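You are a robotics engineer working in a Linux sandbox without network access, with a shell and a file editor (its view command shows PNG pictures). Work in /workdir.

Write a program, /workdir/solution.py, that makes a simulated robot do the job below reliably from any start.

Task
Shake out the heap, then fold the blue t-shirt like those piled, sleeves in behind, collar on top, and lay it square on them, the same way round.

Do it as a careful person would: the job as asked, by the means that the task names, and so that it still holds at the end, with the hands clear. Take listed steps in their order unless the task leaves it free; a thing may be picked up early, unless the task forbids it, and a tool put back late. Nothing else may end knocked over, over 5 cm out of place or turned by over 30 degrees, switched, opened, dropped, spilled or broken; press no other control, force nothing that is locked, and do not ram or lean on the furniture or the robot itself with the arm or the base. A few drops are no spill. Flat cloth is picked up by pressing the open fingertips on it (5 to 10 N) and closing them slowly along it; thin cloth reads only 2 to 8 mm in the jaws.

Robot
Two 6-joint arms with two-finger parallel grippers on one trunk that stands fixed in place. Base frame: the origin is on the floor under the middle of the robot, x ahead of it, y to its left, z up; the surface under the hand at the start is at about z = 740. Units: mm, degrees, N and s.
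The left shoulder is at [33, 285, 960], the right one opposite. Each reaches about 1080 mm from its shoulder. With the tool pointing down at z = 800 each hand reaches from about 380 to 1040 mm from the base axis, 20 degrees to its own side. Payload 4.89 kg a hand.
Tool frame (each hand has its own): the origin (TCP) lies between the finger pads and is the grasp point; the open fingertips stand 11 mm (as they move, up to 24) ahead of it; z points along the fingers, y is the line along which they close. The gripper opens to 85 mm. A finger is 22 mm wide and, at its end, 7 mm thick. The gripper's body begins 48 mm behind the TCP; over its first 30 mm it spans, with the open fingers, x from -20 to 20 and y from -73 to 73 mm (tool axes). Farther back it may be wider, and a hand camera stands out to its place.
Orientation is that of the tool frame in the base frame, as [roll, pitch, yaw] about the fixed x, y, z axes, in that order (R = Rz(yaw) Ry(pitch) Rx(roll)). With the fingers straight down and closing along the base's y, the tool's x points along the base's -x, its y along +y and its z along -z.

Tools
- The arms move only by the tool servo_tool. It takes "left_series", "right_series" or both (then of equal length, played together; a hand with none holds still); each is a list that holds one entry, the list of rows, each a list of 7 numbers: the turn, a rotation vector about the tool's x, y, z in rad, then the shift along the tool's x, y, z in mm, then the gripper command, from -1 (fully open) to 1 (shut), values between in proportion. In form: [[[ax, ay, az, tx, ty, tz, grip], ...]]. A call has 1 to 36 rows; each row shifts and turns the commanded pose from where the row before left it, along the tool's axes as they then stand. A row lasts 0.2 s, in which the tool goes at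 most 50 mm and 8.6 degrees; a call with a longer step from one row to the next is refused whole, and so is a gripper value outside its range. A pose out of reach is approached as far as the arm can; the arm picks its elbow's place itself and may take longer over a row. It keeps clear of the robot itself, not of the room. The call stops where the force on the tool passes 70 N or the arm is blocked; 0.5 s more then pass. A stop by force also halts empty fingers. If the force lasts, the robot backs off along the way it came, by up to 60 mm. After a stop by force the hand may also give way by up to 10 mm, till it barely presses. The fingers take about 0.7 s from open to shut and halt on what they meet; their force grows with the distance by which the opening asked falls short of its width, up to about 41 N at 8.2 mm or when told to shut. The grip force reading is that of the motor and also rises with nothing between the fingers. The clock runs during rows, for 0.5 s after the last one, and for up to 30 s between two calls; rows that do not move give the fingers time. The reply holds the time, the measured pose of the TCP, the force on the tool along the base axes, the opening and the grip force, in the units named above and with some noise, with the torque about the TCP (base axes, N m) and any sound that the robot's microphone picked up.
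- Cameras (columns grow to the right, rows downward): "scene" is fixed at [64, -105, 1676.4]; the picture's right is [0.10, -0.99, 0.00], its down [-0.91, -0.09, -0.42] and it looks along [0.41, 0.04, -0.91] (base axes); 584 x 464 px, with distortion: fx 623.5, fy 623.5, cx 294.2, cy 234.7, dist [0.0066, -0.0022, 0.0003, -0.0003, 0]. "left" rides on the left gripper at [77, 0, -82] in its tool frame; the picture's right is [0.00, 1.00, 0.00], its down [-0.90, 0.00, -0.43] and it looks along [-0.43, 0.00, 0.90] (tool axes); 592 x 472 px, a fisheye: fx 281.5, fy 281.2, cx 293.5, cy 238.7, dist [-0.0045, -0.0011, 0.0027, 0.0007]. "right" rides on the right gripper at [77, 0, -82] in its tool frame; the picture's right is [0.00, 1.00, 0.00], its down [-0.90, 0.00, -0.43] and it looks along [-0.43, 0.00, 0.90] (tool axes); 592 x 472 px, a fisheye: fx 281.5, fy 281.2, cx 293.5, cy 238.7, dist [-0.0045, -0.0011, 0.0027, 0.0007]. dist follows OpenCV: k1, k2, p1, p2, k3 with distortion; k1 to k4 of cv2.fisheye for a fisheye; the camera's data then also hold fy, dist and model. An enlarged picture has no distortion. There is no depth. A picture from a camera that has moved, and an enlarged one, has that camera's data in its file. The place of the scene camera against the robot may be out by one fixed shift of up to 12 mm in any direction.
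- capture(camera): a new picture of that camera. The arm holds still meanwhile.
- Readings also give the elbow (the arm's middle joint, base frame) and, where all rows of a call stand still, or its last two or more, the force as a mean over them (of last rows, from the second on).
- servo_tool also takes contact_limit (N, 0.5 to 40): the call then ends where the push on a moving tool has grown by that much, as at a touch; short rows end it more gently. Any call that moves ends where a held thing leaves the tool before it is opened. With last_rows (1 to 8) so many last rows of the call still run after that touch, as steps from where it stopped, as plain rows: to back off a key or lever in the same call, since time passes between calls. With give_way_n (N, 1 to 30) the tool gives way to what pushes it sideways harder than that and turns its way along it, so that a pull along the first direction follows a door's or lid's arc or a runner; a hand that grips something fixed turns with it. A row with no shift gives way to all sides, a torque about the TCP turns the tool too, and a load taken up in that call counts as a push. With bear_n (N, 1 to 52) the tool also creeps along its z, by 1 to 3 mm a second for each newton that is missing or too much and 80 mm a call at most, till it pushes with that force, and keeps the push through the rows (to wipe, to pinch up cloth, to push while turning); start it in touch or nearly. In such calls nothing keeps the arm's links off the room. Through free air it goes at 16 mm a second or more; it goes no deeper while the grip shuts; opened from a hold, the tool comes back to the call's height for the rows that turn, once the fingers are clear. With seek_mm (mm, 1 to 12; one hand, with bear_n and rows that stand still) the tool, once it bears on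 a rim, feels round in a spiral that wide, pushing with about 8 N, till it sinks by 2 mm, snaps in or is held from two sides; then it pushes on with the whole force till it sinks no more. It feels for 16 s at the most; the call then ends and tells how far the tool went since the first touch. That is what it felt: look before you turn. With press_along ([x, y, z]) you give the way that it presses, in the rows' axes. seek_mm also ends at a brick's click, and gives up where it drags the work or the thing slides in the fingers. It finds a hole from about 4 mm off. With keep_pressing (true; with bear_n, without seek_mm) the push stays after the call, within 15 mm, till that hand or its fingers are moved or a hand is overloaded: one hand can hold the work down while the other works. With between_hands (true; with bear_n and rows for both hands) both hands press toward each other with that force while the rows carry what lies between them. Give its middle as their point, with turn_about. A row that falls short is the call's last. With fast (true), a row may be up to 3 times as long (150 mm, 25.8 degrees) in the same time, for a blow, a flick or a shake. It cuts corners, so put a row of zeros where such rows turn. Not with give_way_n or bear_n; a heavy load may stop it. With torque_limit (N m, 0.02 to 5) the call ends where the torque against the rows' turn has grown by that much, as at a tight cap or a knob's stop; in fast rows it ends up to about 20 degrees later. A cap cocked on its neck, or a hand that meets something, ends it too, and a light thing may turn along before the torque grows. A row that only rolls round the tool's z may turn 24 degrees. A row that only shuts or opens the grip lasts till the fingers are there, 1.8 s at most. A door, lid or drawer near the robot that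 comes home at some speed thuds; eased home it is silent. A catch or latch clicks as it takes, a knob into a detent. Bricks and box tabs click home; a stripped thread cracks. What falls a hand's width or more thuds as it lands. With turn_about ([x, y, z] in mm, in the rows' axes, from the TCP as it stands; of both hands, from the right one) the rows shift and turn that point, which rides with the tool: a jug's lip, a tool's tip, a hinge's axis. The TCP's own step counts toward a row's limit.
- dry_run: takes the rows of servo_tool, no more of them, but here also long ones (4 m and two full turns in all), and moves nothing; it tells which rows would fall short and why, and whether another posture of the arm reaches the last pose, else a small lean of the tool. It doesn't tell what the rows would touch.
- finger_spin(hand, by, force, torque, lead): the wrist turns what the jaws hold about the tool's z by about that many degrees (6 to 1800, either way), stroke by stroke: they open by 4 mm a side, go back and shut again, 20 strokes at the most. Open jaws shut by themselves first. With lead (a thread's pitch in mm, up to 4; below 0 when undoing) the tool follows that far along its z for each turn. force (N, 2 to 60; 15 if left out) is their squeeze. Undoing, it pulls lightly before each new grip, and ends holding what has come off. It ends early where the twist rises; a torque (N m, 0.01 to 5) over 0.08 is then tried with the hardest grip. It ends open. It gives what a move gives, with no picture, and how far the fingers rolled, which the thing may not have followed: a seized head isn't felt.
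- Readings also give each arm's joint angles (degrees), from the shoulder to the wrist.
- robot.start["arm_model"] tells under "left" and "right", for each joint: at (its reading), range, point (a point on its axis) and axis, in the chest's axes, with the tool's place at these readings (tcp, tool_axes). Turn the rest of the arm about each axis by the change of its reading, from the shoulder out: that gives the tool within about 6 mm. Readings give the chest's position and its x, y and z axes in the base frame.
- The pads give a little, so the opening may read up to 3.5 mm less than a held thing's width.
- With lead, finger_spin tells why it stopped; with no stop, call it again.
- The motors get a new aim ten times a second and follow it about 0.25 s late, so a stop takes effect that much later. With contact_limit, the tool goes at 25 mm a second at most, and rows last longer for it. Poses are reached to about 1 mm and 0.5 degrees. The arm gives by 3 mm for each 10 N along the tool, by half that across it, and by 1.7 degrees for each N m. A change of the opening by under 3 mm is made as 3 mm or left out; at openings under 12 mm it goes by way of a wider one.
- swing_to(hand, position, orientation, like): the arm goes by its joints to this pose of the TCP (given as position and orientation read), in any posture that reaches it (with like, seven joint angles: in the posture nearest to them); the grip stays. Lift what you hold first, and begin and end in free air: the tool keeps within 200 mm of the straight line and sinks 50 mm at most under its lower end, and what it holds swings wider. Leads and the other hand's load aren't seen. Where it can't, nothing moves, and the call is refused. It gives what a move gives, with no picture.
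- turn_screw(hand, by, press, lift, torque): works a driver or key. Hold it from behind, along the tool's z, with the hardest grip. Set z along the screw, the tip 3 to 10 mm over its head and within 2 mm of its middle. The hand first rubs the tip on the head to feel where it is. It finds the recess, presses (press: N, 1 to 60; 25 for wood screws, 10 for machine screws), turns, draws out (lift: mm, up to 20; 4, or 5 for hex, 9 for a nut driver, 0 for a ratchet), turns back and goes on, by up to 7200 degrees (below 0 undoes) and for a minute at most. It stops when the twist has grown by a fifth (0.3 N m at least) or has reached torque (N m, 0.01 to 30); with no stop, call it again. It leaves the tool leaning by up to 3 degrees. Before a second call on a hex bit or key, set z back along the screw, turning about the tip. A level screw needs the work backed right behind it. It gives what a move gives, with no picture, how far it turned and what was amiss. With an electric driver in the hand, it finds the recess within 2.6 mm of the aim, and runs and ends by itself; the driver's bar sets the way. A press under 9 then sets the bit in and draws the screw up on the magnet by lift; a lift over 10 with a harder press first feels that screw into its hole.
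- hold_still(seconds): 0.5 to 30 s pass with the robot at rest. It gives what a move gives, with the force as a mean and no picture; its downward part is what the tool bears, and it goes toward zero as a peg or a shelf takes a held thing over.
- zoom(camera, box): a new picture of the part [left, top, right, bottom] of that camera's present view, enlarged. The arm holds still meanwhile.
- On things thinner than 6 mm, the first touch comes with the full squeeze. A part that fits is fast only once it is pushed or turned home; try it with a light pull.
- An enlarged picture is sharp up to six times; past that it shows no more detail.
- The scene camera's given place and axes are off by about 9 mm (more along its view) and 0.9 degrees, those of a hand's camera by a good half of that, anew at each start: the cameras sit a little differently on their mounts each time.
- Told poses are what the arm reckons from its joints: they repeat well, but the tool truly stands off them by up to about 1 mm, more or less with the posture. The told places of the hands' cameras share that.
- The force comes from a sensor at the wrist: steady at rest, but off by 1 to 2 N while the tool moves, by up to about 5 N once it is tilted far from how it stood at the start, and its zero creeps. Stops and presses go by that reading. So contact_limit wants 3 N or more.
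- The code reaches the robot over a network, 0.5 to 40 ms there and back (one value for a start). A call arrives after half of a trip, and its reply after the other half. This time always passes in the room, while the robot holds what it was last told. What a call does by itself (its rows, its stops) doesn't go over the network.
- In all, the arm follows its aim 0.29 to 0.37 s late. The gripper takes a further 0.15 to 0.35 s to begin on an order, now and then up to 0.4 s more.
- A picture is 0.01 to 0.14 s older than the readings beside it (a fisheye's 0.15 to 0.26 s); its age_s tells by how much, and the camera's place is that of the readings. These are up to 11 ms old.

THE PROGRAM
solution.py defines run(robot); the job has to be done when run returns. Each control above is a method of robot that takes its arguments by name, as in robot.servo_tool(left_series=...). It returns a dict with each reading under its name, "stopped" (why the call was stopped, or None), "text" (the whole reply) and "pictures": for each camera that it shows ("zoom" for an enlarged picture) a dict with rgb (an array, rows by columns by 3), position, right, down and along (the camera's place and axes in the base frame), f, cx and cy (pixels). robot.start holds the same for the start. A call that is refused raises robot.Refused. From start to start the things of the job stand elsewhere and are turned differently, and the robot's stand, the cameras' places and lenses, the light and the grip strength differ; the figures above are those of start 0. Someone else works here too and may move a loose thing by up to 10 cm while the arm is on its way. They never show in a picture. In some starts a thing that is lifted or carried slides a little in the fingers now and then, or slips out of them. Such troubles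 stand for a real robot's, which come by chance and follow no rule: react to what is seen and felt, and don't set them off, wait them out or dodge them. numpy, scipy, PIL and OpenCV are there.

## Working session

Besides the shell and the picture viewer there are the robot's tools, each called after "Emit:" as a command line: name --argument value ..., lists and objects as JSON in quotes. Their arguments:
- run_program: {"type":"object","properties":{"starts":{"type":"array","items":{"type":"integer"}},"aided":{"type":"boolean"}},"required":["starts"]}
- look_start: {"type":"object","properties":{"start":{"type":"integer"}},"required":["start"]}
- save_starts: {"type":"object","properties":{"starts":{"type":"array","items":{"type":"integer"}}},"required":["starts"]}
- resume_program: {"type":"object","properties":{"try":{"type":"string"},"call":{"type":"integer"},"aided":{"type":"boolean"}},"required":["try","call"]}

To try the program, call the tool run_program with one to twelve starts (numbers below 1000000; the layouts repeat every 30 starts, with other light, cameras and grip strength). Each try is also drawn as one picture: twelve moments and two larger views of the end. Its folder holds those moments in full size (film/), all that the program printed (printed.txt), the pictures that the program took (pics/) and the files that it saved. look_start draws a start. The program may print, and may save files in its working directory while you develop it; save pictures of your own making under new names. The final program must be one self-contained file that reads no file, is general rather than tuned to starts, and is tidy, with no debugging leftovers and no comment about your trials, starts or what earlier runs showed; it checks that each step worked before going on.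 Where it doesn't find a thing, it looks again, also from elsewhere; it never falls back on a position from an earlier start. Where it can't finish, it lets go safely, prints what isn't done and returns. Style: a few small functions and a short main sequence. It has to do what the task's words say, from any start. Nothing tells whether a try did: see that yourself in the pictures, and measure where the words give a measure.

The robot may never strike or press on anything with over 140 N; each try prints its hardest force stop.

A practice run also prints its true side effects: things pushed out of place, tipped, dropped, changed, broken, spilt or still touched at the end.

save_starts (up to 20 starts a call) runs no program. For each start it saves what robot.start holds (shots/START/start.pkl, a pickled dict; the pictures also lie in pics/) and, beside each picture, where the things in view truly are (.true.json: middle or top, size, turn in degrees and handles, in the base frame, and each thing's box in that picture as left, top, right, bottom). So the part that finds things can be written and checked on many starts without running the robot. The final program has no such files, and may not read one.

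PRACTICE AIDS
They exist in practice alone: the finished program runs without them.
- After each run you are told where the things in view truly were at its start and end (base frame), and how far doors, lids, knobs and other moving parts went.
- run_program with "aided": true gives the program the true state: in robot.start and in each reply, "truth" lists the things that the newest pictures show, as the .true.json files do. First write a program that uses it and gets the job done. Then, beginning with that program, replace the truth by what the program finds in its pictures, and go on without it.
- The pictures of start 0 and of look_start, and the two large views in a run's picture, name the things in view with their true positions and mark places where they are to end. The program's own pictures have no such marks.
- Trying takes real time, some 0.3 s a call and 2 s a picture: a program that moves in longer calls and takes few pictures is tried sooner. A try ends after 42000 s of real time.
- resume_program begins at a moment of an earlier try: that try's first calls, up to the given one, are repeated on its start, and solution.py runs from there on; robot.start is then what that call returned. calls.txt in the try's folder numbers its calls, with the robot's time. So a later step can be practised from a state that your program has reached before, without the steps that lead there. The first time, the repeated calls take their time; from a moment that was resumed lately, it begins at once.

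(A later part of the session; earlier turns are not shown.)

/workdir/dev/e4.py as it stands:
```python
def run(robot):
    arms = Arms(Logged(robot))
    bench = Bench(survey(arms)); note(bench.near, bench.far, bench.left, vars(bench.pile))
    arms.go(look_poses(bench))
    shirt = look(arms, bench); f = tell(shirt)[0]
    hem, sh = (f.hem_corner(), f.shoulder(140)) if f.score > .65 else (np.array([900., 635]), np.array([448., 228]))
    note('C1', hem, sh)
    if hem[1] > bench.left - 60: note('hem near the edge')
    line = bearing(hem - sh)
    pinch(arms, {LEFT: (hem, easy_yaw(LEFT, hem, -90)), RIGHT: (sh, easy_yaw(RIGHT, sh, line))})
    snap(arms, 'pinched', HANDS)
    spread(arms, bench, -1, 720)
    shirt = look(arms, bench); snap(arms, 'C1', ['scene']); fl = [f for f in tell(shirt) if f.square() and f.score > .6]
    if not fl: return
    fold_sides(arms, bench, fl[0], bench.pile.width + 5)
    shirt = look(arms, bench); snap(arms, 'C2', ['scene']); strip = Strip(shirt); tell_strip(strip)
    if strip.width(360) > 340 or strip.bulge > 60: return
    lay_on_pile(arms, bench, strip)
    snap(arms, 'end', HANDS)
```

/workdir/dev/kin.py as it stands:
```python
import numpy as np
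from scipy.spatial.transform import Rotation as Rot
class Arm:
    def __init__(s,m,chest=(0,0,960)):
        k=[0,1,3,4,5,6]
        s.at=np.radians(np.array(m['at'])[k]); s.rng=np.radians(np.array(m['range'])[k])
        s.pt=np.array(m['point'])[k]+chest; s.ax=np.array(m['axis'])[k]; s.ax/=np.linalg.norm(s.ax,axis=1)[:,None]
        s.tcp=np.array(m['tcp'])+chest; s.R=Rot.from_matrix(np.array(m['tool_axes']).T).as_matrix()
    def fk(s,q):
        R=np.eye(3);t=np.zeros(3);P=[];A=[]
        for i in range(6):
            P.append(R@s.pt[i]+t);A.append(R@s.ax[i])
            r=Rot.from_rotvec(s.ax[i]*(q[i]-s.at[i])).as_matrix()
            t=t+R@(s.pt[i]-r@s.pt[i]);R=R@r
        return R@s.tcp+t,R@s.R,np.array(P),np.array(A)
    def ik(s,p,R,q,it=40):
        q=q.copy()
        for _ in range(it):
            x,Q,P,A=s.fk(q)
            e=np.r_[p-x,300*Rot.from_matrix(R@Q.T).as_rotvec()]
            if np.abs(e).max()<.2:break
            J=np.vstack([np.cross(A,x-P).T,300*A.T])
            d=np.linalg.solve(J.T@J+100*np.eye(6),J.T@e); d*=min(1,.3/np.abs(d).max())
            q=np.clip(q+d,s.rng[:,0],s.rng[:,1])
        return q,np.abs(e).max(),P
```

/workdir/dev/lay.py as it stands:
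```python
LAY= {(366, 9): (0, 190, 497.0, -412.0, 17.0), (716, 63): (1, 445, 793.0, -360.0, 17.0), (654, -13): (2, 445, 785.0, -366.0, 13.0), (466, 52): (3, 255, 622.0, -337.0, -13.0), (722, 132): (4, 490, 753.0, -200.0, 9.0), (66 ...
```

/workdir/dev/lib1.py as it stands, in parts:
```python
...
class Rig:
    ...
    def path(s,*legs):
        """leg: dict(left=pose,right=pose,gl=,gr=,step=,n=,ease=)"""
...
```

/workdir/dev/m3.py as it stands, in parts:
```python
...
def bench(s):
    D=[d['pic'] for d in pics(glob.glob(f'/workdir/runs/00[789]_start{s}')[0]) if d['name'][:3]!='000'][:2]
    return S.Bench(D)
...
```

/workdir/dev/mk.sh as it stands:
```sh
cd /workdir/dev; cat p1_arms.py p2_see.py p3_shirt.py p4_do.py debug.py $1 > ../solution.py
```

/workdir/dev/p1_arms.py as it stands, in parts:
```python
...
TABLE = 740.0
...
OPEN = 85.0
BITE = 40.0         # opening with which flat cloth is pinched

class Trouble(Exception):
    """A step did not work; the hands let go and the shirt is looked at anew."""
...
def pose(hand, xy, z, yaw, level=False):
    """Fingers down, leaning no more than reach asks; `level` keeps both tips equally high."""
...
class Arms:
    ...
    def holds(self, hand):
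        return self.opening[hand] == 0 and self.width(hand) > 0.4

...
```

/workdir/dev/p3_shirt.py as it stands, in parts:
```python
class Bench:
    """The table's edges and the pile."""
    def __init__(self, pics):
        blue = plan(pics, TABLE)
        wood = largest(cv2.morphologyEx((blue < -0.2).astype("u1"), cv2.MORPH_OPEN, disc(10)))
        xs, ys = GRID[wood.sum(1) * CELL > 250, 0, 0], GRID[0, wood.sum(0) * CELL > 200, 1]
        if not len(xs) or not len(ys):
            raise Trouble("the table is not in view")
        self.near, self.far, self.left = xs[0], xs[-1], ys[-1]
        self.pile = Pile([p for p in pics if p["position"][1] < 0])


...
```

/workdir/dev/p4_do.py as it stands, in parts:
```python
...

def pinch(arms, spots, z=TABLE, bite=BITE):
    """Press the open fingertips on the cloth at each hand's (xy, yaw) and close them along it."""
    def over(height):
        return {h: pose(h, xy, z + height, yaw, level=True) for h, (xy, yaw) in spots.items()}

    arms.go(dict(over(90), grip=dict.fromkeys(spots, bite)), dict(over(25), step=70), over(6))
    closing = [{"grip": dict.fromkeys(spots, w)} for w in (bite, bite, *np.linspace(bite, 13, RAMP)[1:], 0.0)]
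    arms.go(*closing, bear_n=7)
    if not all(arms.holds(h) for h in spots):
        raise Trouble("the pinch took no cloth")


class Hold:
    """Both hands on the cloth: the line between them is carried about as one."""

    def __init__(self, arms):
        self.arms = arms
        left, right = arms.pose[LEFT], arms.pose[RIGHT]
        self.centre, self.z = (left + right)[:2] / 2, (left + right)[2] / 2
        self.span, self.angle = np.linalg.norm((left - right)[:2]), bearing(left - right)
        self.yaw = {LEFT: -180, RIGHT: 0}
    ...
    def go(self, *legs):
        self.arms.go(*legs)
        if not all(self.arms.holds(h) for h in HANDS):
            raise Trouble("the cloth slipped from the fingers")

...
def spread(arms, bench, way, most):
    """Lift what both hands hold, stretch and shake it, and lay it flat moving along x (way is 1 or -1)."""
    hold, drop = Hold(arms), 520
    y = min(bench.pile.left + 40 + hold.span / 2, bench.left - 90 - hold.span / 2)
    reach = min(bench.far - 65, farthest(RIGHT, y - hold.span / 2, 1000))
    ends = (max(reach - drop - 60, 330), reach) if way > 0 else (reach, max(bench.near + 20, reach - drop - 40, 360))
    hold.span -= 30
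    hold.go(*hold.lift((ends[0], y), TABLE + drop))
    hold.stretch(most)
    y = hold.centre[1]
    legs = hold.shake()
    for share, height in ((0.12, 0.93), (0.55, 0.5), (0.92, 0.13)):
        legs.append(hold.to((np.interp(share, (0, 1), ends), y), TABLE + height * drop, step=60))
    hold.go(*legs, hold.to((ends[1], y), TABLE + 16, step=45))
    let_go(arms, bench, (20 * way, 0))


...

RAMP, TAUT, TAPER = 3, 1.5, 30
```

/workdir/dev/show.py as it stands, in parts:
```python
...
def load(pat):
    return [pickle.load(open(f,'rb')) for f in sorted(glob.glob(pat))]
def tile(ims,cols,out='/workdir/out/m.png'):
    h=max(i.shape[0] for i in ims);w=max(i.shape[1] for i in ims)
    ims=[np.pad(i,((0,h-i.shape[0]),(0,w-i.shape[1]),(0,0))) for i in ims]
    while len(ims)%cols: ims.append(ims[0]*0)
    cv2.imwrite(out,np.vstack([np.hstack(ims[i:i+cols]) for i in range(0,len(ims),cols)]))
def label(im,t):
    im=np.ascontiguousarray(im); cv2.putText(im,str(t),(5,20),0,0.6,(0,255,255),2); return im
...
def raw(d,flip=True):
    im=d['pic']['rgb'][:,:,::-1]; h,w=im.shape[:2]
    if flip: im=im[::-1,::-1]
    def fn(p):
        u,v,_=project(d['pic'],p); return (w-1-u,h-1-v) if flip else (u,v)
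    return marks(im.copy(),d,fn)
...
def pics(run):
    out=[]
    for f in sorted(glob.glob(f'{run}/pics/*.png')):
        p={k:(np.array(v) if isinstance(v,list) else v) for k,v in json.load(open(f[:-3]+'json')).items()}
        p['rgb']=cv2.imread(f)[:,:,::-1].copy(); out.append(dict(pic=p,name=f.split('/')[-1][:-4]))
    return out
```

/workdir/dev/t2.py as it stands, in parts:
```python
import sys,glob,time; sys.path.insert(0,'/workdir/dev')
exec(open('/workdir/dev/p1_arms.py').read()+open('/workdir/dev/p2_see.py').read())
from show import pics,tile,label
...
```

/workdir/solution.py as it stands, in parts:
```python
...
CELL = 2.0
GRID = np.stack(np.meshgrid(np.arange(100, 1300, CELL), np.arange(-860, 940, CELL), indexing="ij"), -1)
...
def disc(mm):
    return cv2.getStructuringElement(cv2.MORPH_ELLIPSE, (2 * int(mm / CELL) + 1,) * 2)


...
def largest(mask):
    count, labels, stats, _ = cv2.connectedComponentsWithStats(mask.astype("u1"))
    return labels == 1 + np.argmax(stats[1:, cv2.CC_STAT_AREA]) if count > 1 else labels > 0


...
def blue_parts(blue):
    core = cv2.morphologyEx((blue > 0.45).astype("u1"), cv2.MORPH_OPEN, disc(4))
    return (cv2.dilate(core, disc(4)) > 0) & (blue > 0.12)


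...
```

```bash
cd /workdir; cat dev/m3.py; cat dev/mock.py; cat runs/010_start5/texts.txt | cut -c1-600; cat dev/lib1.py | sed -n 1,400p | grep -n "def " 
```

```text
# kinematic check of the handling steps on every layout, with made-up cloth
import sys,os,glob; sys.path[:0]=['/workdir','/workdir/dev']; os.chdir('/tmp')
import solution as S, numpy as np, types
from mock import Mock
from show import pics
def bench(s):
    D=[d['pic'] for d in pics(glob.glob(f'/workdir/runs/00[789]_start{s}')[0]) if d['name'][:3]!='000'][:2]
    return S.Bench(D)
def caps_left(m,b):
    w=max(max(a[1],c[1])+r for a,c,r in m.caps('left')[:5])+15
    f=max(max(a[0],c[0])+r for h in S.HANDS for a,c,r in m.caps(h))
    return w-b.left,f-b.far
if __name__=='__main__':
  for s in map(int,sys.argv[1:]):
    b=bench(s); m=Mock(s); m.bench=b; a=S.Arms(S.Logged(m)); print('==',s,b.near,b.far,b.left,round(b.pile.left))
    S.survey(a); a.go(S.look_poses(b)); pl=b.pile.left
    xr=min(b.far-65,S.farthest('right',pl,1000))
    for way in(1,-1):
        S.pinch(a,{'left':((xr,b.left-90),S.easy_yaw('left',(xr,b.left-90),-90)),'right':((max(xr-470,b.near+25),b.left-470),37)})
        S.spread(a,b,way,660); 
        x=(xr-290 if way>0 else max(b.near+20,xr-560,360)+290)
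        F=types.SimpleNamespace(out=np.array([-way,0]),shoulder=lambda o:np.array([x,pl+50]),hem=lambda o:np.array([x-way*65,min(pl+670,b.left-90)]))
        S.fold_sides(a,b,F,284)
    near=max(min(S.farthest('right',pl+380,865),S.farthest('left',pl+380,860)-284,b.far-374),b.near+30)
    st=types.SimpleNamespace(length=690,up=np.array([0,-1.]),width=lambda d:270,place=lambda o,d:np.array([near+140+o,pl+25+d]))
    S.lay_on_pile(a,b,st)
import pickle,sys,json,numpy as np
sys.path.insert(0,'/workdir/dev')
from kin import *
def segdist(a,b,c,d):
    t=np.linspace(0,1,12)[:,None]
    return np.linalg.norm((a+(b-a)*t)[:,None]-(c+(d-c)*t)[None],axis=2).min()
class Mock:
    mock=True
    class Refused(Exception): pass
    def __init__(s,start,truthfn=None):
        s.start=pickle.load(open(f'/workdir/shots/{start}/start.pkl','rb'))
        s.start['truth']=sum([json.load(open(f'/workdir/shots/{start}/pics/000_{c}.true.json'))['things'] for c in('scene','left','right')],[])
        s.arm={h:Arm(s.start['arm_model'][h]) for h in('left','right')}
        s.q={h:s.arm[h].at.copy() for h in s.arm}; s.t=0; s.g={h:-1 for h in s.arm}; s.truthfn=truthfn; s.issues=[]; s.n=0
    def reply(s):
        r=dict(time=round(s.t,1),stopped=None,text='',pictures={})
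        for h in s.arm:
            x,R,_,_=s.arm[h].fk(s.q[h])
            r[h+'_position']=list(x); r[h+'_orientation']=list(Rot.from_matrix(R).as_euler('xyz',degrees=True))
            r[h+'_force']=[0,0,0]; r[h+'_grip_width']=max(4,(1-s.g[h])*42.5); r[h+'_grasp_force']=0
            r[h+'_joint angles']=list(np.degrees(np.insert(s.q[h],2,0)))
        return r
    def caps(s,h):
        x,R,P,A=s.arm[h].fk(s.q[h]); z=R[:,2]; w=55 if s.g[h]<0.5 else 45
        return [(P[2],P[3],42),(P[3],P[4],45),(P[4]+(P[4]-P[5])*.4,P[5],45),(P[5]-z*50,x-z*140,45),(x-z*100+R[:,1]*(w-30),x-z*100-R[:,1]*(w-30),35),(x-z*60+R[:,1]*(w-10),x-z*60-R[:,1]*(w-10),18),(x+R@[77,0,-92],x+R@[77,0,-100],22),(x,x-z*50,8)]
    def servo_tool(s,left_series=None,right_series=None,fast=False,**kw):
        s.n+=1
        ser={h:v[0] for h,v in(('left',left_series),('right',right_series)) if v}
        T={h:s.arm[h].fk(s.q[h])[:2] for h in ser}; k=3 if fast else 1; bad={}
        N=len(next(iter(ser.values()))); assert N<=36
        for i in range(N):
            for h in ser:
                r=np.array(ser[h][i]); p,R=T[h]
                if np.linalg.norm(r[3:6])>50*k or np.degrees(np.linalg.norm(r[:3]))>8.6*k: bad[h+' step']=(i,r.round(2).tolist())
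                T[h]=p+R@r[3:6],R@Rot.from_rotvec(r[:3]).as_matrix()
                q,e,P=s.arm[h].ik(*T[h],s.q[h])
                if np.degrees(np.abs(q-s.q[h]).max())>34: bad[h+' speed']=(i,np.degrees(q-s.q[h]).round().tolist())
                s.q[h]=q; s.g[h]=r[6]
                if e>2: bad[h+' reach']=(i,round(e),T[h][0].round().tolist(),np.degrees(q).round().tolist())
                low=[min(a[2],b[2])-w for a,b,w in s.caps(h)[:-1]]
                if min(low)<745: bad[h+' low']=(i,np.round(low).tolist())
            L,Rr=s.caps('left'),s.caps('right')
            d=min((segdist(a,b,c,e)-w-v,j,k2) for j,(a,b,w) in enumerate(L) for k2,(c,e,v) in enumerate(Rr))
            if d[0]<15 and d[0]<bad.get('near',(0,(99,)))[1][0]: bad['near']=(i,d)
            if getattr(s,'bench',None):
                w=max(max(a[1],c[1])+r for a,c,r in L[:7])+15-s.bench.left
                f=max(max(a[0],c[0])+r for a,c,r in L+Rr)-s.bench.far
                if w>125 and w>bad.get('shelf',(0,0))[1]: bad['shelf']=(i,round(w))
                if f>25 and f>bad.get('wall',(0,0))[1]: bad['wall']=(i,round(f))
            for h in ser:
                if abs(np.degrees(s.q[h][2]))>152: bad[h+' elbow']=(i,round(np.degrees(s.q[h][2])))
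            s.t+=.2
        s.t+=.5
        if bad: s.issues.append((s.n,bad)); import traceback; print('   !!!',[f.name for f in traceback.extract_stack()[1:-4] if f.name not in('go','play')],bad)
        return s.reply()
    def capture(s,camera):
        s.n+=1
        r=s.reply(); r['pictures']={camera:s.start['pictures'][camera]}
        if s.truthfn: r['truth']=s.truthfn(s,r)
        return r
    def zoom(s,camera,box):
        r=s.capture(camera); r['pictures']['zoom']=r['pictures'][camera]; return r
#8
time: 51.0
left_position: [901.7, 537.2, 768.1]
left_orientation: [179.8, -0.3, 90.0]
left_force: [-1.7, 0.2, 7.2]
left_mean force: [-1.64, 0.27, 6.71]
left_torque: [-0.04, 0.01, 0.01]
left_grip_width: 4.4
left_grasp_force: 6.1
left_joint angles: [-17.0, 62.2, 0.0, 50.2, 112.7, 90.2, -107.0]
left_elbow: [421.9, 523.1, 1158.0]
right_position: [452.2, 202.5, 766.1]
right_orientation: [180.0, 0.1, -143.8]
right_force: [1.5, -1.2, 7.3]
right_mean force: [1.19, -0.72, 6.65]
right_torque: [-0.02, -0.05, -0.02]
right_grip_width: 4.1
right_grasp_force: 24.0
right_joint angles: [47.3, 47.5, 0.0, 80.2, 127.7, 90.0, 11.1]
right_elbow: [267.0, -185.1, 1246.9]
left joints allow a turn about the tool's z of: [60.0, -280.0]
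right joints allow a turn about the tool's z of: [160.0, -180.0]
chest position: [-0.3, -0.3, 960.0]
chest axes: [[1.0, 0.0, 0.0003], [0.0, 1.0, 0.0002], [-0.0003, -0.0002, 1.0]]
8:def tool(heading,lean,roll):
10:def plane(h,p):
13:def unit(a):
15:def P(xy,z,heading,lean=0.,roll=0.):
17:def stretch(h,p,lean):
21:def H(h,xy,z,yaw=None,lean=0.,roll=None):
26:def log(*a,**k):
29:    def __init__(s,robot):
34:    def note(s,r):
37:    def pos(s,h): return np.array(s.r[h+'_position'],float)
38:    def rot(s,h): return Rot.from_euler('xyz',s.r[h+'_orientation'],degrees=True)
39:    def rows(s,h,poses):
46:    def path(s,*legs):
61:    def go(s,*legs,tag='',**kw):
66:    def play(s,seq,tag='',**kw):
76:    def cap(s,c,tag='',box=None):
```

View /workdir/runs/010_start5/film.png

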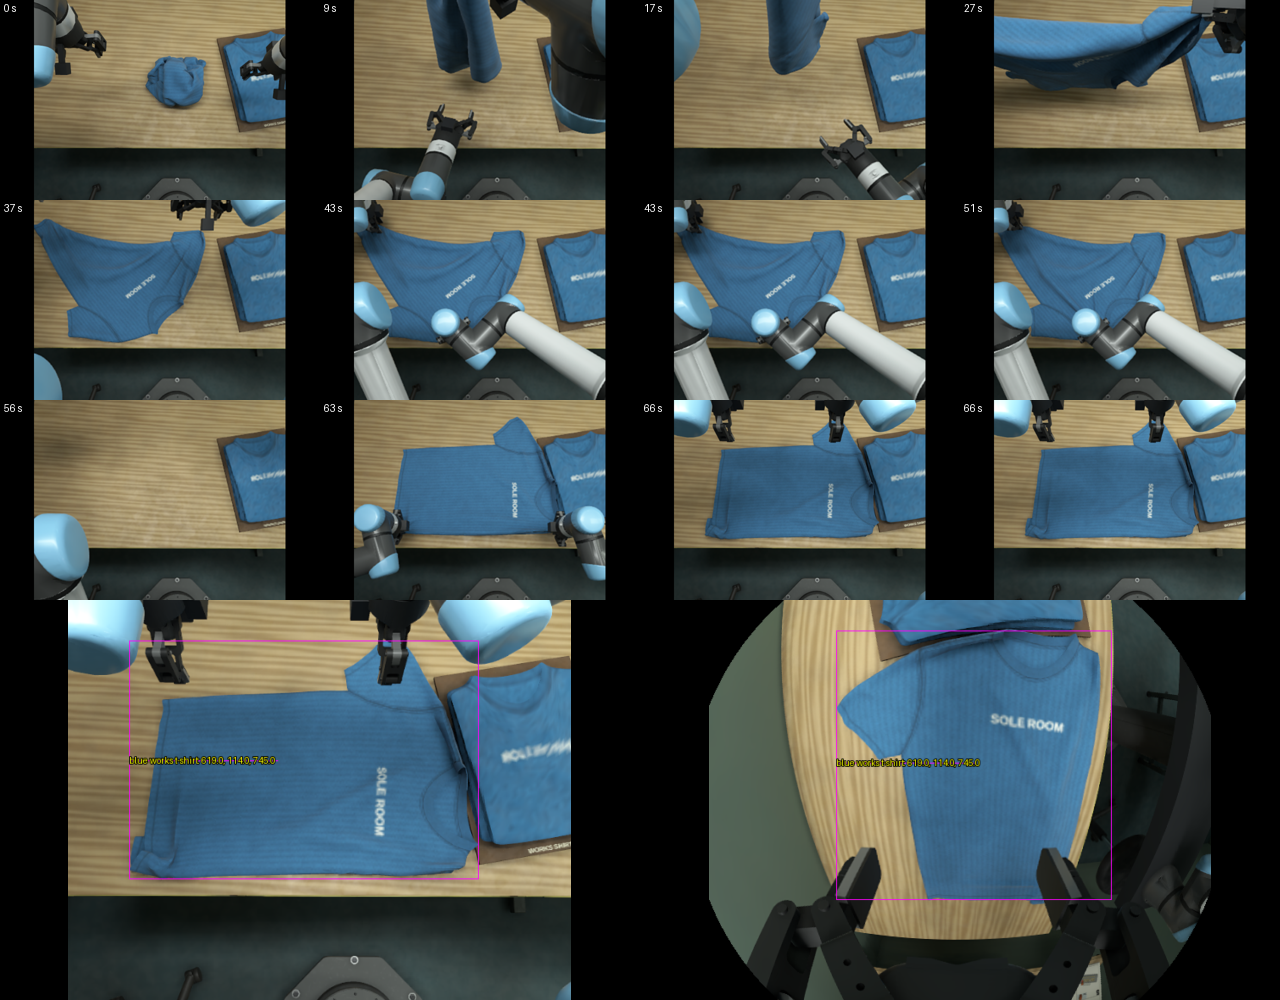

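```bash
cd /workdir; python - <<'E'
import re
s=open('dev/p3_shirt.py').read()
s=s.replace("""        wood = largest(cv2.morphologyEx((blue < -0.2).astype("u1"), cv2.MORPH_OPEN, disc(10)))
""","""        wood = cv2.morphologyEx((blue < -0.2).astype("u1"), cv2.MORPH_OPEN, disc(10)) > 0
        wood &= largest(cv2.dilate((wood | blue_parts(blue)).astype("u1"), disc(6)))
""").replace("wood.sum(1) * CELL > 250, 0, 0], GRID[0, wood.sum(0) * CELL > 200, 1]","wood.sum(1) * CELL > 200, 0, 0], GRID[0, wood.sum(0) * CELL > 200, 1]")
open('dev/p3_shirt.py','w').write(s)
s=open('dev/p4_do.py').read()
s=s.replace("for w in (bite, bite, *np.linspace(bite, 13, RAMP)[1:], 0.0)]","for w in (bite, bite / 2, 0.0)]")
s=s.replace("y = min(bench.pile.left + 40 + hold.span / 2, bench.left - 90 - hold.span / 2)","y = min(bench.pile.left + 90 + hold.span / 2, bench.left - 75 - hold.span / 2)")
open('dev/p4_do.py','w').write(s)
E
sh dev/mk.sh e4.py; cat > dev/t4.py <<'E'
import sys,glob; sys.path[:0]=['/workdir','/workdir/dev']
import solution as S
from m3 import bench
from lay import LAY
from show import pics
L={v[0]:v for v in LAY.values()}
for s in range(30):
    b=bench(s); print(s,L[s][1],b.near,b.far,b.left,round(b.left-L[s][3]),round(b.left-b.pile.left), end=' | ')
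D=[d['pic'] for d in pics('/workdir/runs/010_start5') if d['name'][:3]!='000']
print([d['name'] for d in pics('/workdir/runs/010_start5')])
import pickle
b=S.Bench([pickle.load(open(f'/workdir/runs/010_start5/{n}.pkl','rb'))['pic'] for n in('c002_left','c003_right')]); print(b.near,b.far,b.left)
E
python dev/t4.py
```

```text
0 190 248.0 894.0 566.0 978 793 | 1 445 442.0 1146.0 618.0 978 797 | 2 445 444.0 1158.0 630.0 996 811 | 3 255 248.0 944.0 558.0 895 708 | 4 490 496.0 1188.0 748.0 948 785 | 5 390 390.0 1102.0 674.0 993 820 | 6 440 444.0 1150.0 606.0 971 805 | 7 190 238.0 898.0 574.0 984 800 | 8 300 294.0 1004.0 560.0 919 746 | 9 350 344.0 1048.0 696.0 901 764 | 10 390 388.0 1102.0 652.0 928 746 | 11 190 236.0 898.0 566.0 974 785 | 12 380 386.0 1096.0 664.0 976 825 | 13 280 280.0 998.0 676.0 952 811 | 14 445 444.0 1150.0 804.0 911 777 | 15 195 238.0 890.0 470.0 1007 845 | 16 445 440.0 1144.0 614.0 977 799 | 17 195 238.0 902.0 532.0 940 778 | 18 200 238.0 904.0 558.0 997 847 | 19 305 300.0 998.0 558.0 912 740 | 20 295 300.0 998.0 568.0 979 823 | 21 250 244.0 952.0 612.0 961 804 | 22 250 248.0 942.0 522.0 928 738 | 23 290 292.0 1000.0 568.0 911 747 | 24 200 240.0 902.0 474.0 907 729 | 25 350 328.0 1042.0 616.0 953 780 | 26 200 270.0 888.0 468.0 990 826 | 27 245 248.0 944.0 572.0 994 831 | 28 170 236.0 898.0 564.0 975 787 | 29 300 296.0 998.0 650.0 958 806 | ['032_zoom', '034_left', '035_right', '037_left', '038_right', '043_left', '044_right', '052_left', '053_right', '054_scene']
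392.0 1106.0 674.0
```

Emit:
resume_program --try "006_start5" --call 27 --aided true

```text
start 5: the program crashed; ended at 52 s after 8 calls; force stops 0; side effects: ts shirt is still touched; picture: runs/011_start5/film.png
truly, at the start (base frame, mm): blue works t-shirt middle [662.0, 38.0, 786.0], its own corners (two of the hem, then the upper outer ends) [[756.0, -13.0, 742.0], [726.0, 8.0, 741.0], [762.0, 69.0, 770.0], [760.0, 55.0, 744.0]], the middle of its top edge [606.0, 65.0, 819.0], 12% lying open; folded blue t-shirt middle [685.0, -319.0, 777.0], turned -79.0 degrees; folded blue t-shirt middle [698.0, -305.0, 757.0], turned -81.0 degrees; shirt board middle [680.0, -316.0, 744.0], turned -80.0 degrees
truly, at the end (base frame, mm): blue works t-shirt middle [701.0, 280.0, 747.0], its own corners (two of the hem, then the upper outer ends) [[665.0, 418.0, 742.0], [910.0, 637.0, 749.0], [466.0, 420.0, 741.0], [849.0, -75.0, 761.0]], the middle of its top edge [510.0, 81.0, 744.0], 66% lying open; sandal leaflet middle [830.0, 884.0, 983.0], turned 0.0 degrees
Traceback (most recent call last):
  File "solution.py", line 655, in run
    pinch(arms, {LEFT: (hem, easy_yaw(LEFT, hem, -90)), RIGHT: (sh, easy_yaw(RIGHT, sh, line))})
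    ~~~~~^^^^^^^^^^^^^^^^^^^^^^^^^^^^^^^^^^^^^^^^^^^^^^^^^^^^^^^^^^^^^^^^^^^^^^^^^^^^^^^^^^^^^^^
  File "solution.py", line 486, in pinch
    raise Trouble("the pinch took no cloth")
<run_path>.Trouble: the pinch took no cloth
```

```bash
cd /workdir; d=$(ls -d runs/* | tail -1); echo $d; cat $d/log.txt | cut -c1-220
```

```text
runs/011_start5
#1 rows 4 t=39.2 (+2.2) real 4 |l [ 542  262 1223] F[-0.1  0.2  0. ] w85.3 |r [ 541 -259 1224] F[-0.1 -0.1  0.5] w85.3 
#2 cap left
#3 cap right [[664, 417, 742], [898, 651, 763], [464, 417, 741], [851, -71, 762]] [516.0, 75.0, 743.0] 0.67
394.0 1106.0 676.0 {'angle': np.float64(10.755595035601232), 'top': 785.0, 'share': np.float64(0.9811320754716981), 'length': np.float64(348.6573286562773), 'width': np.float64(279.29079118004427), 'centre': array([ 678.
#4 rows 5 t=42.1 (+2.9) real 5 |l [ 708  464 1104] F[ 0.1  0.1 -0.1] w85.3 |r [ 710   23 1103] F[ 1.1 -0.2 -0.4] w85.3 
#5 cap left
#6 cap right [[664, 417, 742], [898, 651, 763], [464, 417, 741], [851, -71, 762]] [516.0, 75.0, 743.0] 0.67
flank -1 score 0.98 share 0.99 [507.7  66.1] 221.88 corner 0.75 False letters 2444.0
flank 1 score 0.4 share 0.49 [487.9 501.7] 142.43 corner 0.67 False letters 0.0
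C1 [910. 638.] [447.8 200.4]
hem near the edge
#7 rows 7 t=44.5 (+2.4) real 13 |l [910 637 770] F[-0.3  0.3  0.4] w39.4 |r [446 201 771] F[ 0.2 -0.6  0.6] w40.5 
#8 rows 3 bear t=52.3 (+7.8) real 174 |l [910 637 767] F[-1.8 -0.7  6.5] w3.7 |r [447 201 766] F[1.6 0.6 7.2] w0.0 
```

```bash
cd /workdir; cat runs/011_start5/texts.txt | grep -v "joint\|chest\|elbow" | cut -c1-300; cat runs/011_start5/calls.txt | tail -4 | cut -c1-400; ls runs/011_start5/film; grep -n "bear_n" dev/*.py | cut -c1-220; grep -h "bear" runs/00*/log.txt | head
```

```text
#8
time: 52.3
left_position: [909.6, 637.1, 766.9]
left_orientation: [180.0, 0.1, 89.6]
left_force: [-1.8, -0.7, 6.5]
left_mean force: [-1.63, -0.65, 6.21]
left_torque: [0.05, -0.04, 0.01]
left_grip_width: 3.7
left_grasp_force: 4.9
right_position: [447.0, 200.6, 765.9]
right_orientation: [179.8, 0.4, -136.6]
right_force: [1.6, 0.6, 7.2]
right_mean force: [1.09, 0.2, 6.08]
right_torque: [0.02, -0.03, 0.02]
right_grip_width: 0.0
right_grasp_force: 19.5
32 42.1 s capture
33 42.1 s capture
34 44.5 s servo_tool
35 52.3 s servo_tool
00_37s.png
01_37s.png
02_42s.png
03_42s.png
04_42s.png
05_42s.png
06_52s.png
07_52s.png
08_52s.png
09_52s.png
10_52s.png
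11_52s.png
dev/debug.py:16:        note(f"#{s.n} rows {n}{' bear' if 'bear_n' in k else ''} t={r['time']:.1f} (+{r['time']-s.t:.1f}) real {time.time()-t:.0f}",
dev/debug.py:18:        if r['stopped'] or 'bear_n' in k: open('texts.txt', 'a').write(f"#{s.n}\n{r['text']}\n")
dev/lib1.py:64:        if not any(k in kw for k in('bear_n','contact_limit')): kw['fast']=True
dev/p4_do.py:36:    arms.go(*closing, bear_n=7)
```

View /workdir/runs/011_start5/film.png

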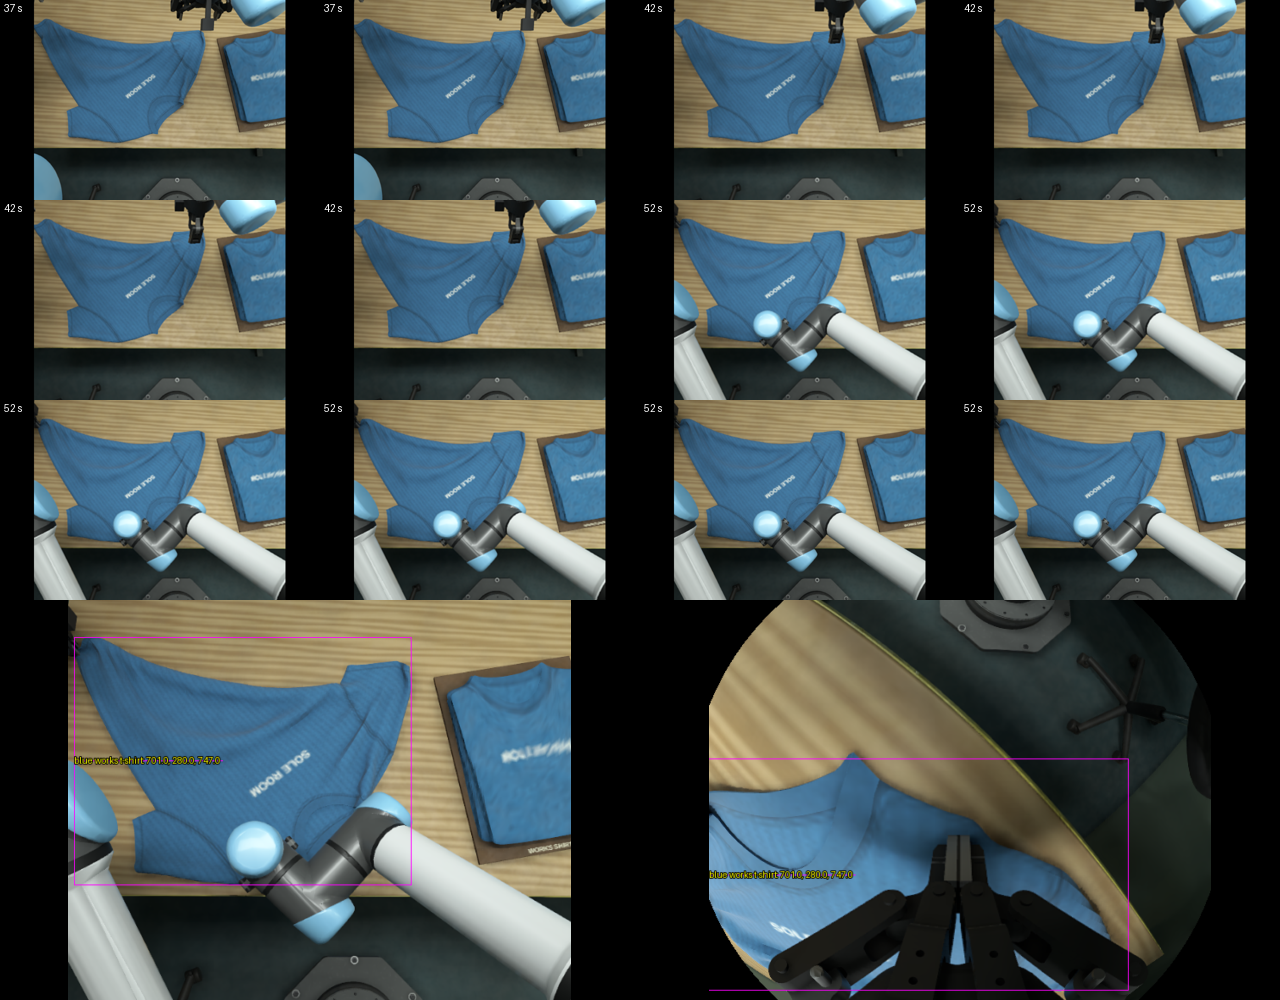

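```bash
cd /workdir; python - <<'E'
s=open('dev/p4_do.py').read()
a=s.index("def pinch("); b=s.index("class Hold")
s=s[:a]+'''def pinch(arms, spots, z=TABLE):
    """Press the open fingertips on the cloth at each hand's (xy, yaw) and close them along it."""
    def over(height):
        return {h: pose(h, xy, z + height, yaw, level=True) for h, (xy, yaw) in spots.items()}

    for bite, height, force in ((BITE, 90, 8), (BITE + 14, 25, 10), (BITE + 24, 25, 10)):
        arms.go(dict(over(height), grip=dict.fromkeys(spots, bite)), dict(over(25), step=70), over(2))
        arms.go({"grip": dict.fromkeys(spots, bite)}, bear_n=force)  #DBG
        arms.go(*[{"grip": dict.fromkeys(spots, w)} for w in (*np.linspace(bite, 13, RAMP), 0.0)], bear_n=force)
        spots = {h: spot for h, spot in spots.items() if not arms.holds(h)}
        if not spots:
            return
    raise Trouble("the pinch took no cloth")


'''+s[b:]
s=s.replace("RAMP, TAUT, TAPER = 3,","RAMP, TAUT, TAPER = 6,")
open('dev/p4_do.py','w').write(s)
s=open('dev/p1_arms.py').read()
s=s.replace("BITE = 40.0 ","BITE = 50.0 ")
open('dev/p1_arms.py','w').write(s)
E
sh dev/mk.sh e4.py; python dev/m3.py 5 2>&1 | tail
```

```text
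== 5 390.0 1102.0 674.0 -146
```

Emit:
resume_program --try "006_start5" --call 27 --aided true

```text
start 5: the program ran to its end; ended at 120 s after 43 calls; force stops 0; side effects: none; picture: runs/012_start5/film.png
truly, at the start (base frame, mm): blue works t-shirt middle [662.0, 38.0, 786.0], its own corners (two of the hem, then the upper outer ends) [[756.0, -13.0, 742.0], [726.0, 8.0, 741.0], [762.0, 69.0, 770.0], [760.0, 55.0, 744.0]], the middle of its top edge [606.0, 65.0, 819.0], 12% lying open; folded blue t-shirt middle [685.0, -319.0, 777.0], turned -79.0 degrees; folded blue t-shirt middle [698.0, -305.0, 757.0], turned -81.0 degrees; shirt board middle [680.0, -316.0, 744.0], turned -80.0 degrees
truly, at the end (base frame, mm): blue works t-shirt middle [682.0, -323.0, 801.0], its own corners (two of the hem, then the upper outer ends) [[726.0, -162.0, 778.0], [809.0, -395.0, 794.0], [814.0, -323.0, 791.0], [791.0, -259.0, 788.0]], the middle of its top edge [868.0, -291.0, 791.0], 32% lying open; folded blue t-shirt middle [685.0, -319.0, 777.0], turned -79.0 degrees; folded blue t-shirt middle [698.0, -305.0, 757.0], turned -81.0 degrees; shirt board middle [680.0, -316.0, 744.0], turned -80.0 degrees
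```

```bash
cd /workdir; d=$(ls -d runs/* | tail -1); echo $d; cat $d/log.txt | cut -c1-220 | tail -n +9
```

```text
runs/012_start5
flank 1 score 0.41 share 0.49 [488.6 504.6] 142.15 corner 0.71 False letters 0.0
C1 [910. 638.] [447.6 200.7]
hem near the edge
#7 rows 7 t=45.2 (+3.2) real 20 |l [909 639 764] F[-0.7 -0.6  1.7] w50.3 |r [446 200 767] F[-0.4  0.5  0.1] w50.3 
#8 rows 1 bear t=46.0 (+0.8) real 13 |l [910 638 763] F[-0.5 -0.2  2.2] w50.7 |r [445 200 764] F[ 0.5 -0.1  0.2] w50.3 
#9 rows 7 bear t=54.8 (+8.8) real 224 |l [910 638 766] F[-2.1 -0.2  9.1] w3.7 |r [447 201 766] F[ 1.  -1.6  9.4] w4.1 
snap pinched
#10 cap left
#11 cap right [[665, 418, 742], [909, 640, 754], [463, 412, 741], [833, -77, 760]] [500.0, 89.0, 744.0] 0.64
#12 rows 13 t=58.9 (+4.1) real 93 |l [ 974  562 1272] F[-1.7 -0.3  0.3] w3.1 |r [ 972  -46 1262] F[ 0.2  3.2 -1.4] w4.1 
#13 rows 1 t=60.5 (+1.6) real 62 |l [ 973  562 1278] F[-1.8 -1.2 -0.6] w3.1 |r [ 972  -80 1272] F[ 0.1  4.1 -1.3] w4.1 
stretch 641.44 2.65 1.75
#14 rows 1 t=61.2 (+0.7) real 24 |l [ 974  562 1277] F[-1.9 -1.5 -0.2] w3.1 |r [ 972  -94 1273] F[-0.2  5.5 -2. ] w4.1 
stretch 656.44 3.5 1.75
#15 rows 25 t=67.7 (+6.5) real 130 |l [435 568 777] F[-0.1 -1.8  0.8] w3.1 |r [431 -91 779] F[0.7 1.7 0.2] w3.7 
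#16 rows 8 t=71.3 (+3.6) real 43 |l [ 710  468 1105] F[-0.9 -0.1  0. ] w85.3 |r [ 711   24 1104] F[ 0.2 -0.1  0.1] w85.3 
#17 cap left
#18 cap right [[865, 466, 742], [423, 570, 751], [559, 45, 751], [922, -55, 751]] [549.0, -131.0, 742.0] 0.83
snap C1
#19 cap scene
flank 1 score 0.62 share 0.62 [ 536.3 -138.1] 258.78 corner 1.0 True letters 2668.0
flank -1 score 0.52 share 0.54 [810.  -77.8] 306.46 corner 0.0 False letters 1156.0
fold [ 684.8 -119.6] [783.2 461.8] 1
#20 rows 6 t=73.6 (+2.3) real 13 |l [783 463 766] F[-0.1 -0.2  1.2] w50.0 |r [ 684 -118  766] F[ 0.6 -0.2  0.5] w50.3 
#21 rows 1 bear t=74.3 (+0.7) real 17 |l [783 463 764] F[ 0.  -0.5  3.1] w50.0 |r [ 684 -118  763] F[0.3 0.5 1.9] w50.3 
#22 rows 7 bear t=78.3 (+4.0) real 113 |l [783 462 766] F[ 0.8 -1.5  8.7] w3.7 |r [ 685 -118  766] F[1. 2. 8.] w4.1 
#23 rows 6 t=80.7 (+2.4) real 60 |l [ 806  502 1240] F[-1.2 -0.7 -0.3] w3.7 |r [ 800  -67 1239] F[ 0.6  1.2 -1.3] w3.7 
#24 rows 1 t=81.6 (+0.9) real 20 |l [ 805  503 1245] F[-0.7 -0.8 -0.3] w3.7 |r [ 801 -102 1244] F[ 0.8  2.  -0.6] w3.7 
stretch 604.73 1.4 0.95
#25 rows 1 t=82.4 (+0.8) real 16 |l [ 805  503 1245] F[-0.6 -2.3 -1.2] w3.7 |r [ 802 -136 1244] F[ 0.8  3.3 -1. ] w3.7 
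stretch 639.73 2.8 0.95
#26 rows 24 t=87.8 (+5.4) real 140 |l [839 503 781] F[-0.6 -2.5  0.1] w3.7 |r [ 865 -137  781] F[-0.7  3.   0.3] w3.7 
#27 rows 7 t=90.9 (+3.1) real 60 |l [ 712  466 1104] F[-0.5 -0.3  0.4] w85.3 |r [ 710   23 1104] F[0.2 0.6 0.2] w85.3 
#28 cap left
#29 cap right [[791, 511, 743], [784, 494, 742], [807, -17, 745], [681, -37, 746]] [751.0, -157.0, 754.0] 0.46
snap C2
#30 cap scene
strip [ 755.9 -152.1] -90.09 len 660.7 w 242.54 240.51 238.53 bulge 5.88 7.71 letters 2760.0 off -8.14
#31 rows 7 t=93.0 (+2.1) real 3 |l [858 202 856] F[-0.2  0.3  0.2] w50.0 |r [657 182 884] F[0.3 0.3 0.2] w50.0 
#32 rows 1 bear t=93.8 (+0.8) real 2 |l [858 202 854] F[-0.3  0.1 -0.2] w50.0 |r [658 182 882] F[ 0.1 -0.1  0.4] w50.0 
#33 rows 7 bear t=97.1 (+3.3) real 7 |l [858 202 834] F[-0.7 -0.4  1. ] w0.0 |r [658 182 859] F[ 0.1 -0.4  0.6] w0.0 
#34 rows 3 t=98.5 (+1.4) real 20 |l [861 202 770] F[0.6 0.3 1.2] w64.3 |r [653 202 771] F[ 0.6 -0.4  0.7] w64.3 
#35 rows 1 bear t=99.3 (+0.8) real 24 |l [861 202 767] F[-0.1  0.   1.4] w64.3 |r [653 202 766] F[ 0.4 -0.6  0.8] w64.9 
#36 rows 7 bear t=107.8 (+8.5) real 419 |l [861 202 768] F[-0.2 -1.6  9.8] w7.1 |r [653 202 768] F[ 0.8 -1.7 10. ] w8.2 
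#37 rows 18 t=112.0 (+4.2) real 101 |l [ 819 -173 1150] F[-2.9 -0.8  0.6] w5.4 |r [ 868 -384 1158] F[ 0.1 -0.1 -0.8] w6.8 
snap over pile
#38 cap scene
#39 cap right [[807, -158, 839], [852, -390, 830], [853, -319, 825], [843, -260, 853]] [859.0, -283.0, 792.0] 0.09
#40 rows 13 t=116.1 (+4.1) real 144 |l [ 511 -242  830] F[ 0.6 -0.1  1. ] w5.4 |r [ 547 -445  832] F[ 1.1 -0.3  0.9] w6.8 
#41 rows 9 t=119.8 (+3.7) real 65 |l [ 601  106 1143] F[ 0.  -0.6  0.5] w84.7 |r [ 668 -317 1144] F[ 0.6  0.2 -0.1] w85.3 
snap end
#42 cap left
#43 cap right [[726, -162, 778], [809, -395, 794], [814, -323, 791], [791, -259, 788]] [868.0, -291.0, 791.0] 0.32
```

View /workdir/runs/012_start5/film.png

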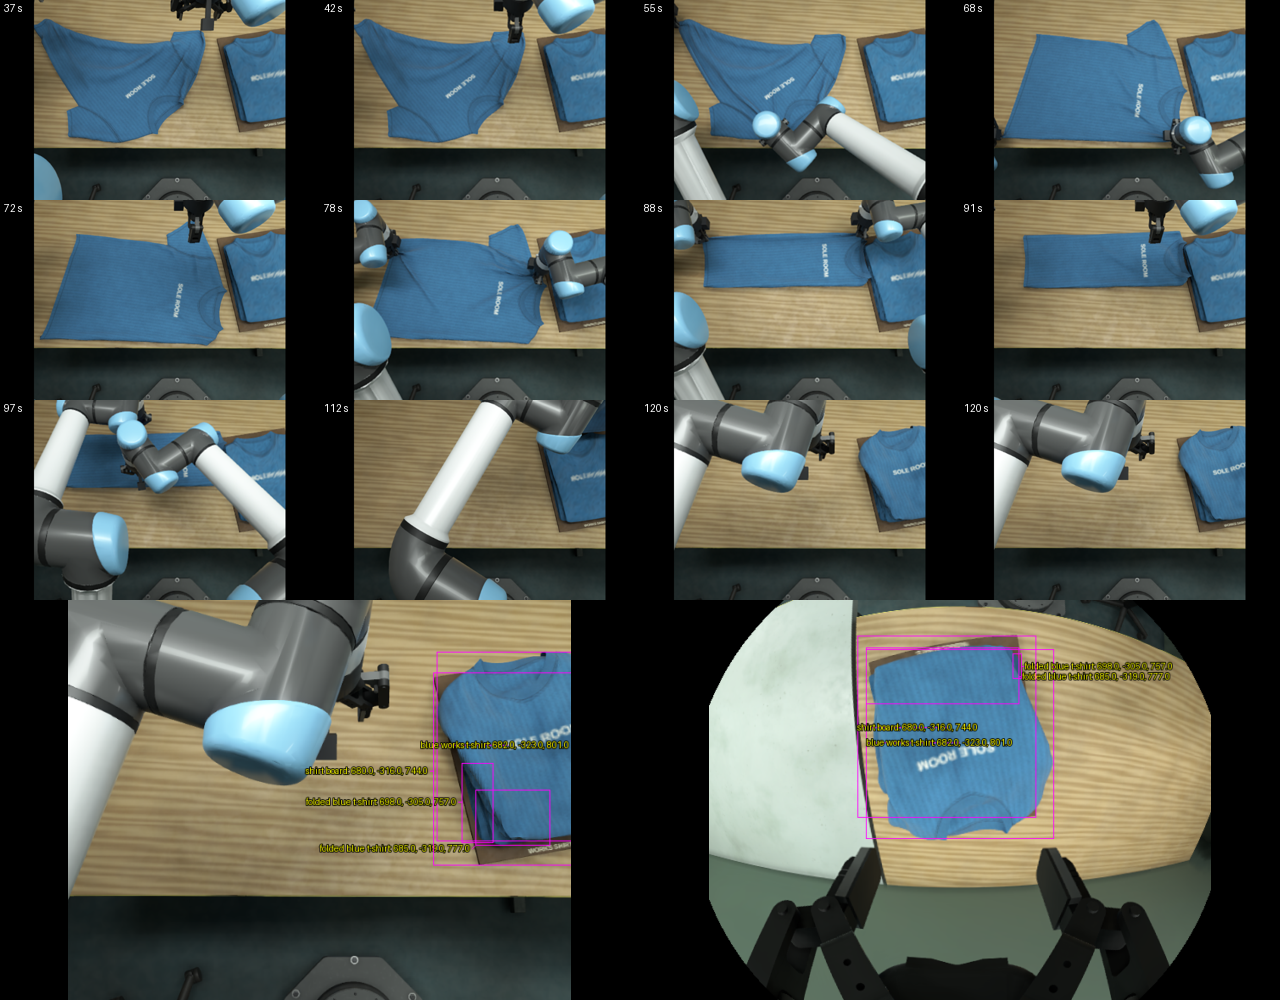

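```bash
cd /workdir; cat > dev/v.py <<'E'
import sys; sys.path.insert(0,'/workdir/dev')
from show import *
run=sys.argv[1]; ims=[]
for a in sys.argv[3:]:
    d=pickle.load(open(glob.glob(f'/workdir/runs/{run}/c{int(a):03d}_*.pkl')[0],'rb'))
    ims.append(label(raw(d,flip='scene' not in glob.glob(f'/workdir/runs/{run}/c{int(a):03d}_*.pkl')[0]),a))
tile(ims,int(sys.argv[2]))
E
python dev/v.py 012_start5 3 18 29 30 39 42 43; grep -A14 "^#32" runs/012_start5/texts.txt | cut -c1-200; sed -n 56,62p runs/012_start5/calls.txt
```

```text
#32
time: 93.8
left_position: [858.4, 202.2, 853.6]
left_orientation: [179.8, -0.1, 179.6]
left_force: [-0.3, 0.1, -0.2]
left_torque: [-0.03, -0.03, 0.01]
left_grip_width: 50.0
left_grasp_force: 0.1
left_joint angles: [6.0, 53.7, 0.0, 53.5, 107.1, 90.2, 5.6]
left_elbow: [399.8, 376.9, 1211.1]
right_position: [658.0, 182.3, 881.6]
right_orientation: [179.9, -0.3, -169.9]
right_force: [0.1, -0.1, 0.4]
right_torque: [0.01, 0.02, 0.01]
right_grip_width: 50.0
56 90.9 s capture
57 91.1 s capture
58 93.0 s servo_tool
59 93.8 s servo_tool
60 97.1 s servo_tool
61 98.5 s servo_tool
62 99.3 s servo_tool
```

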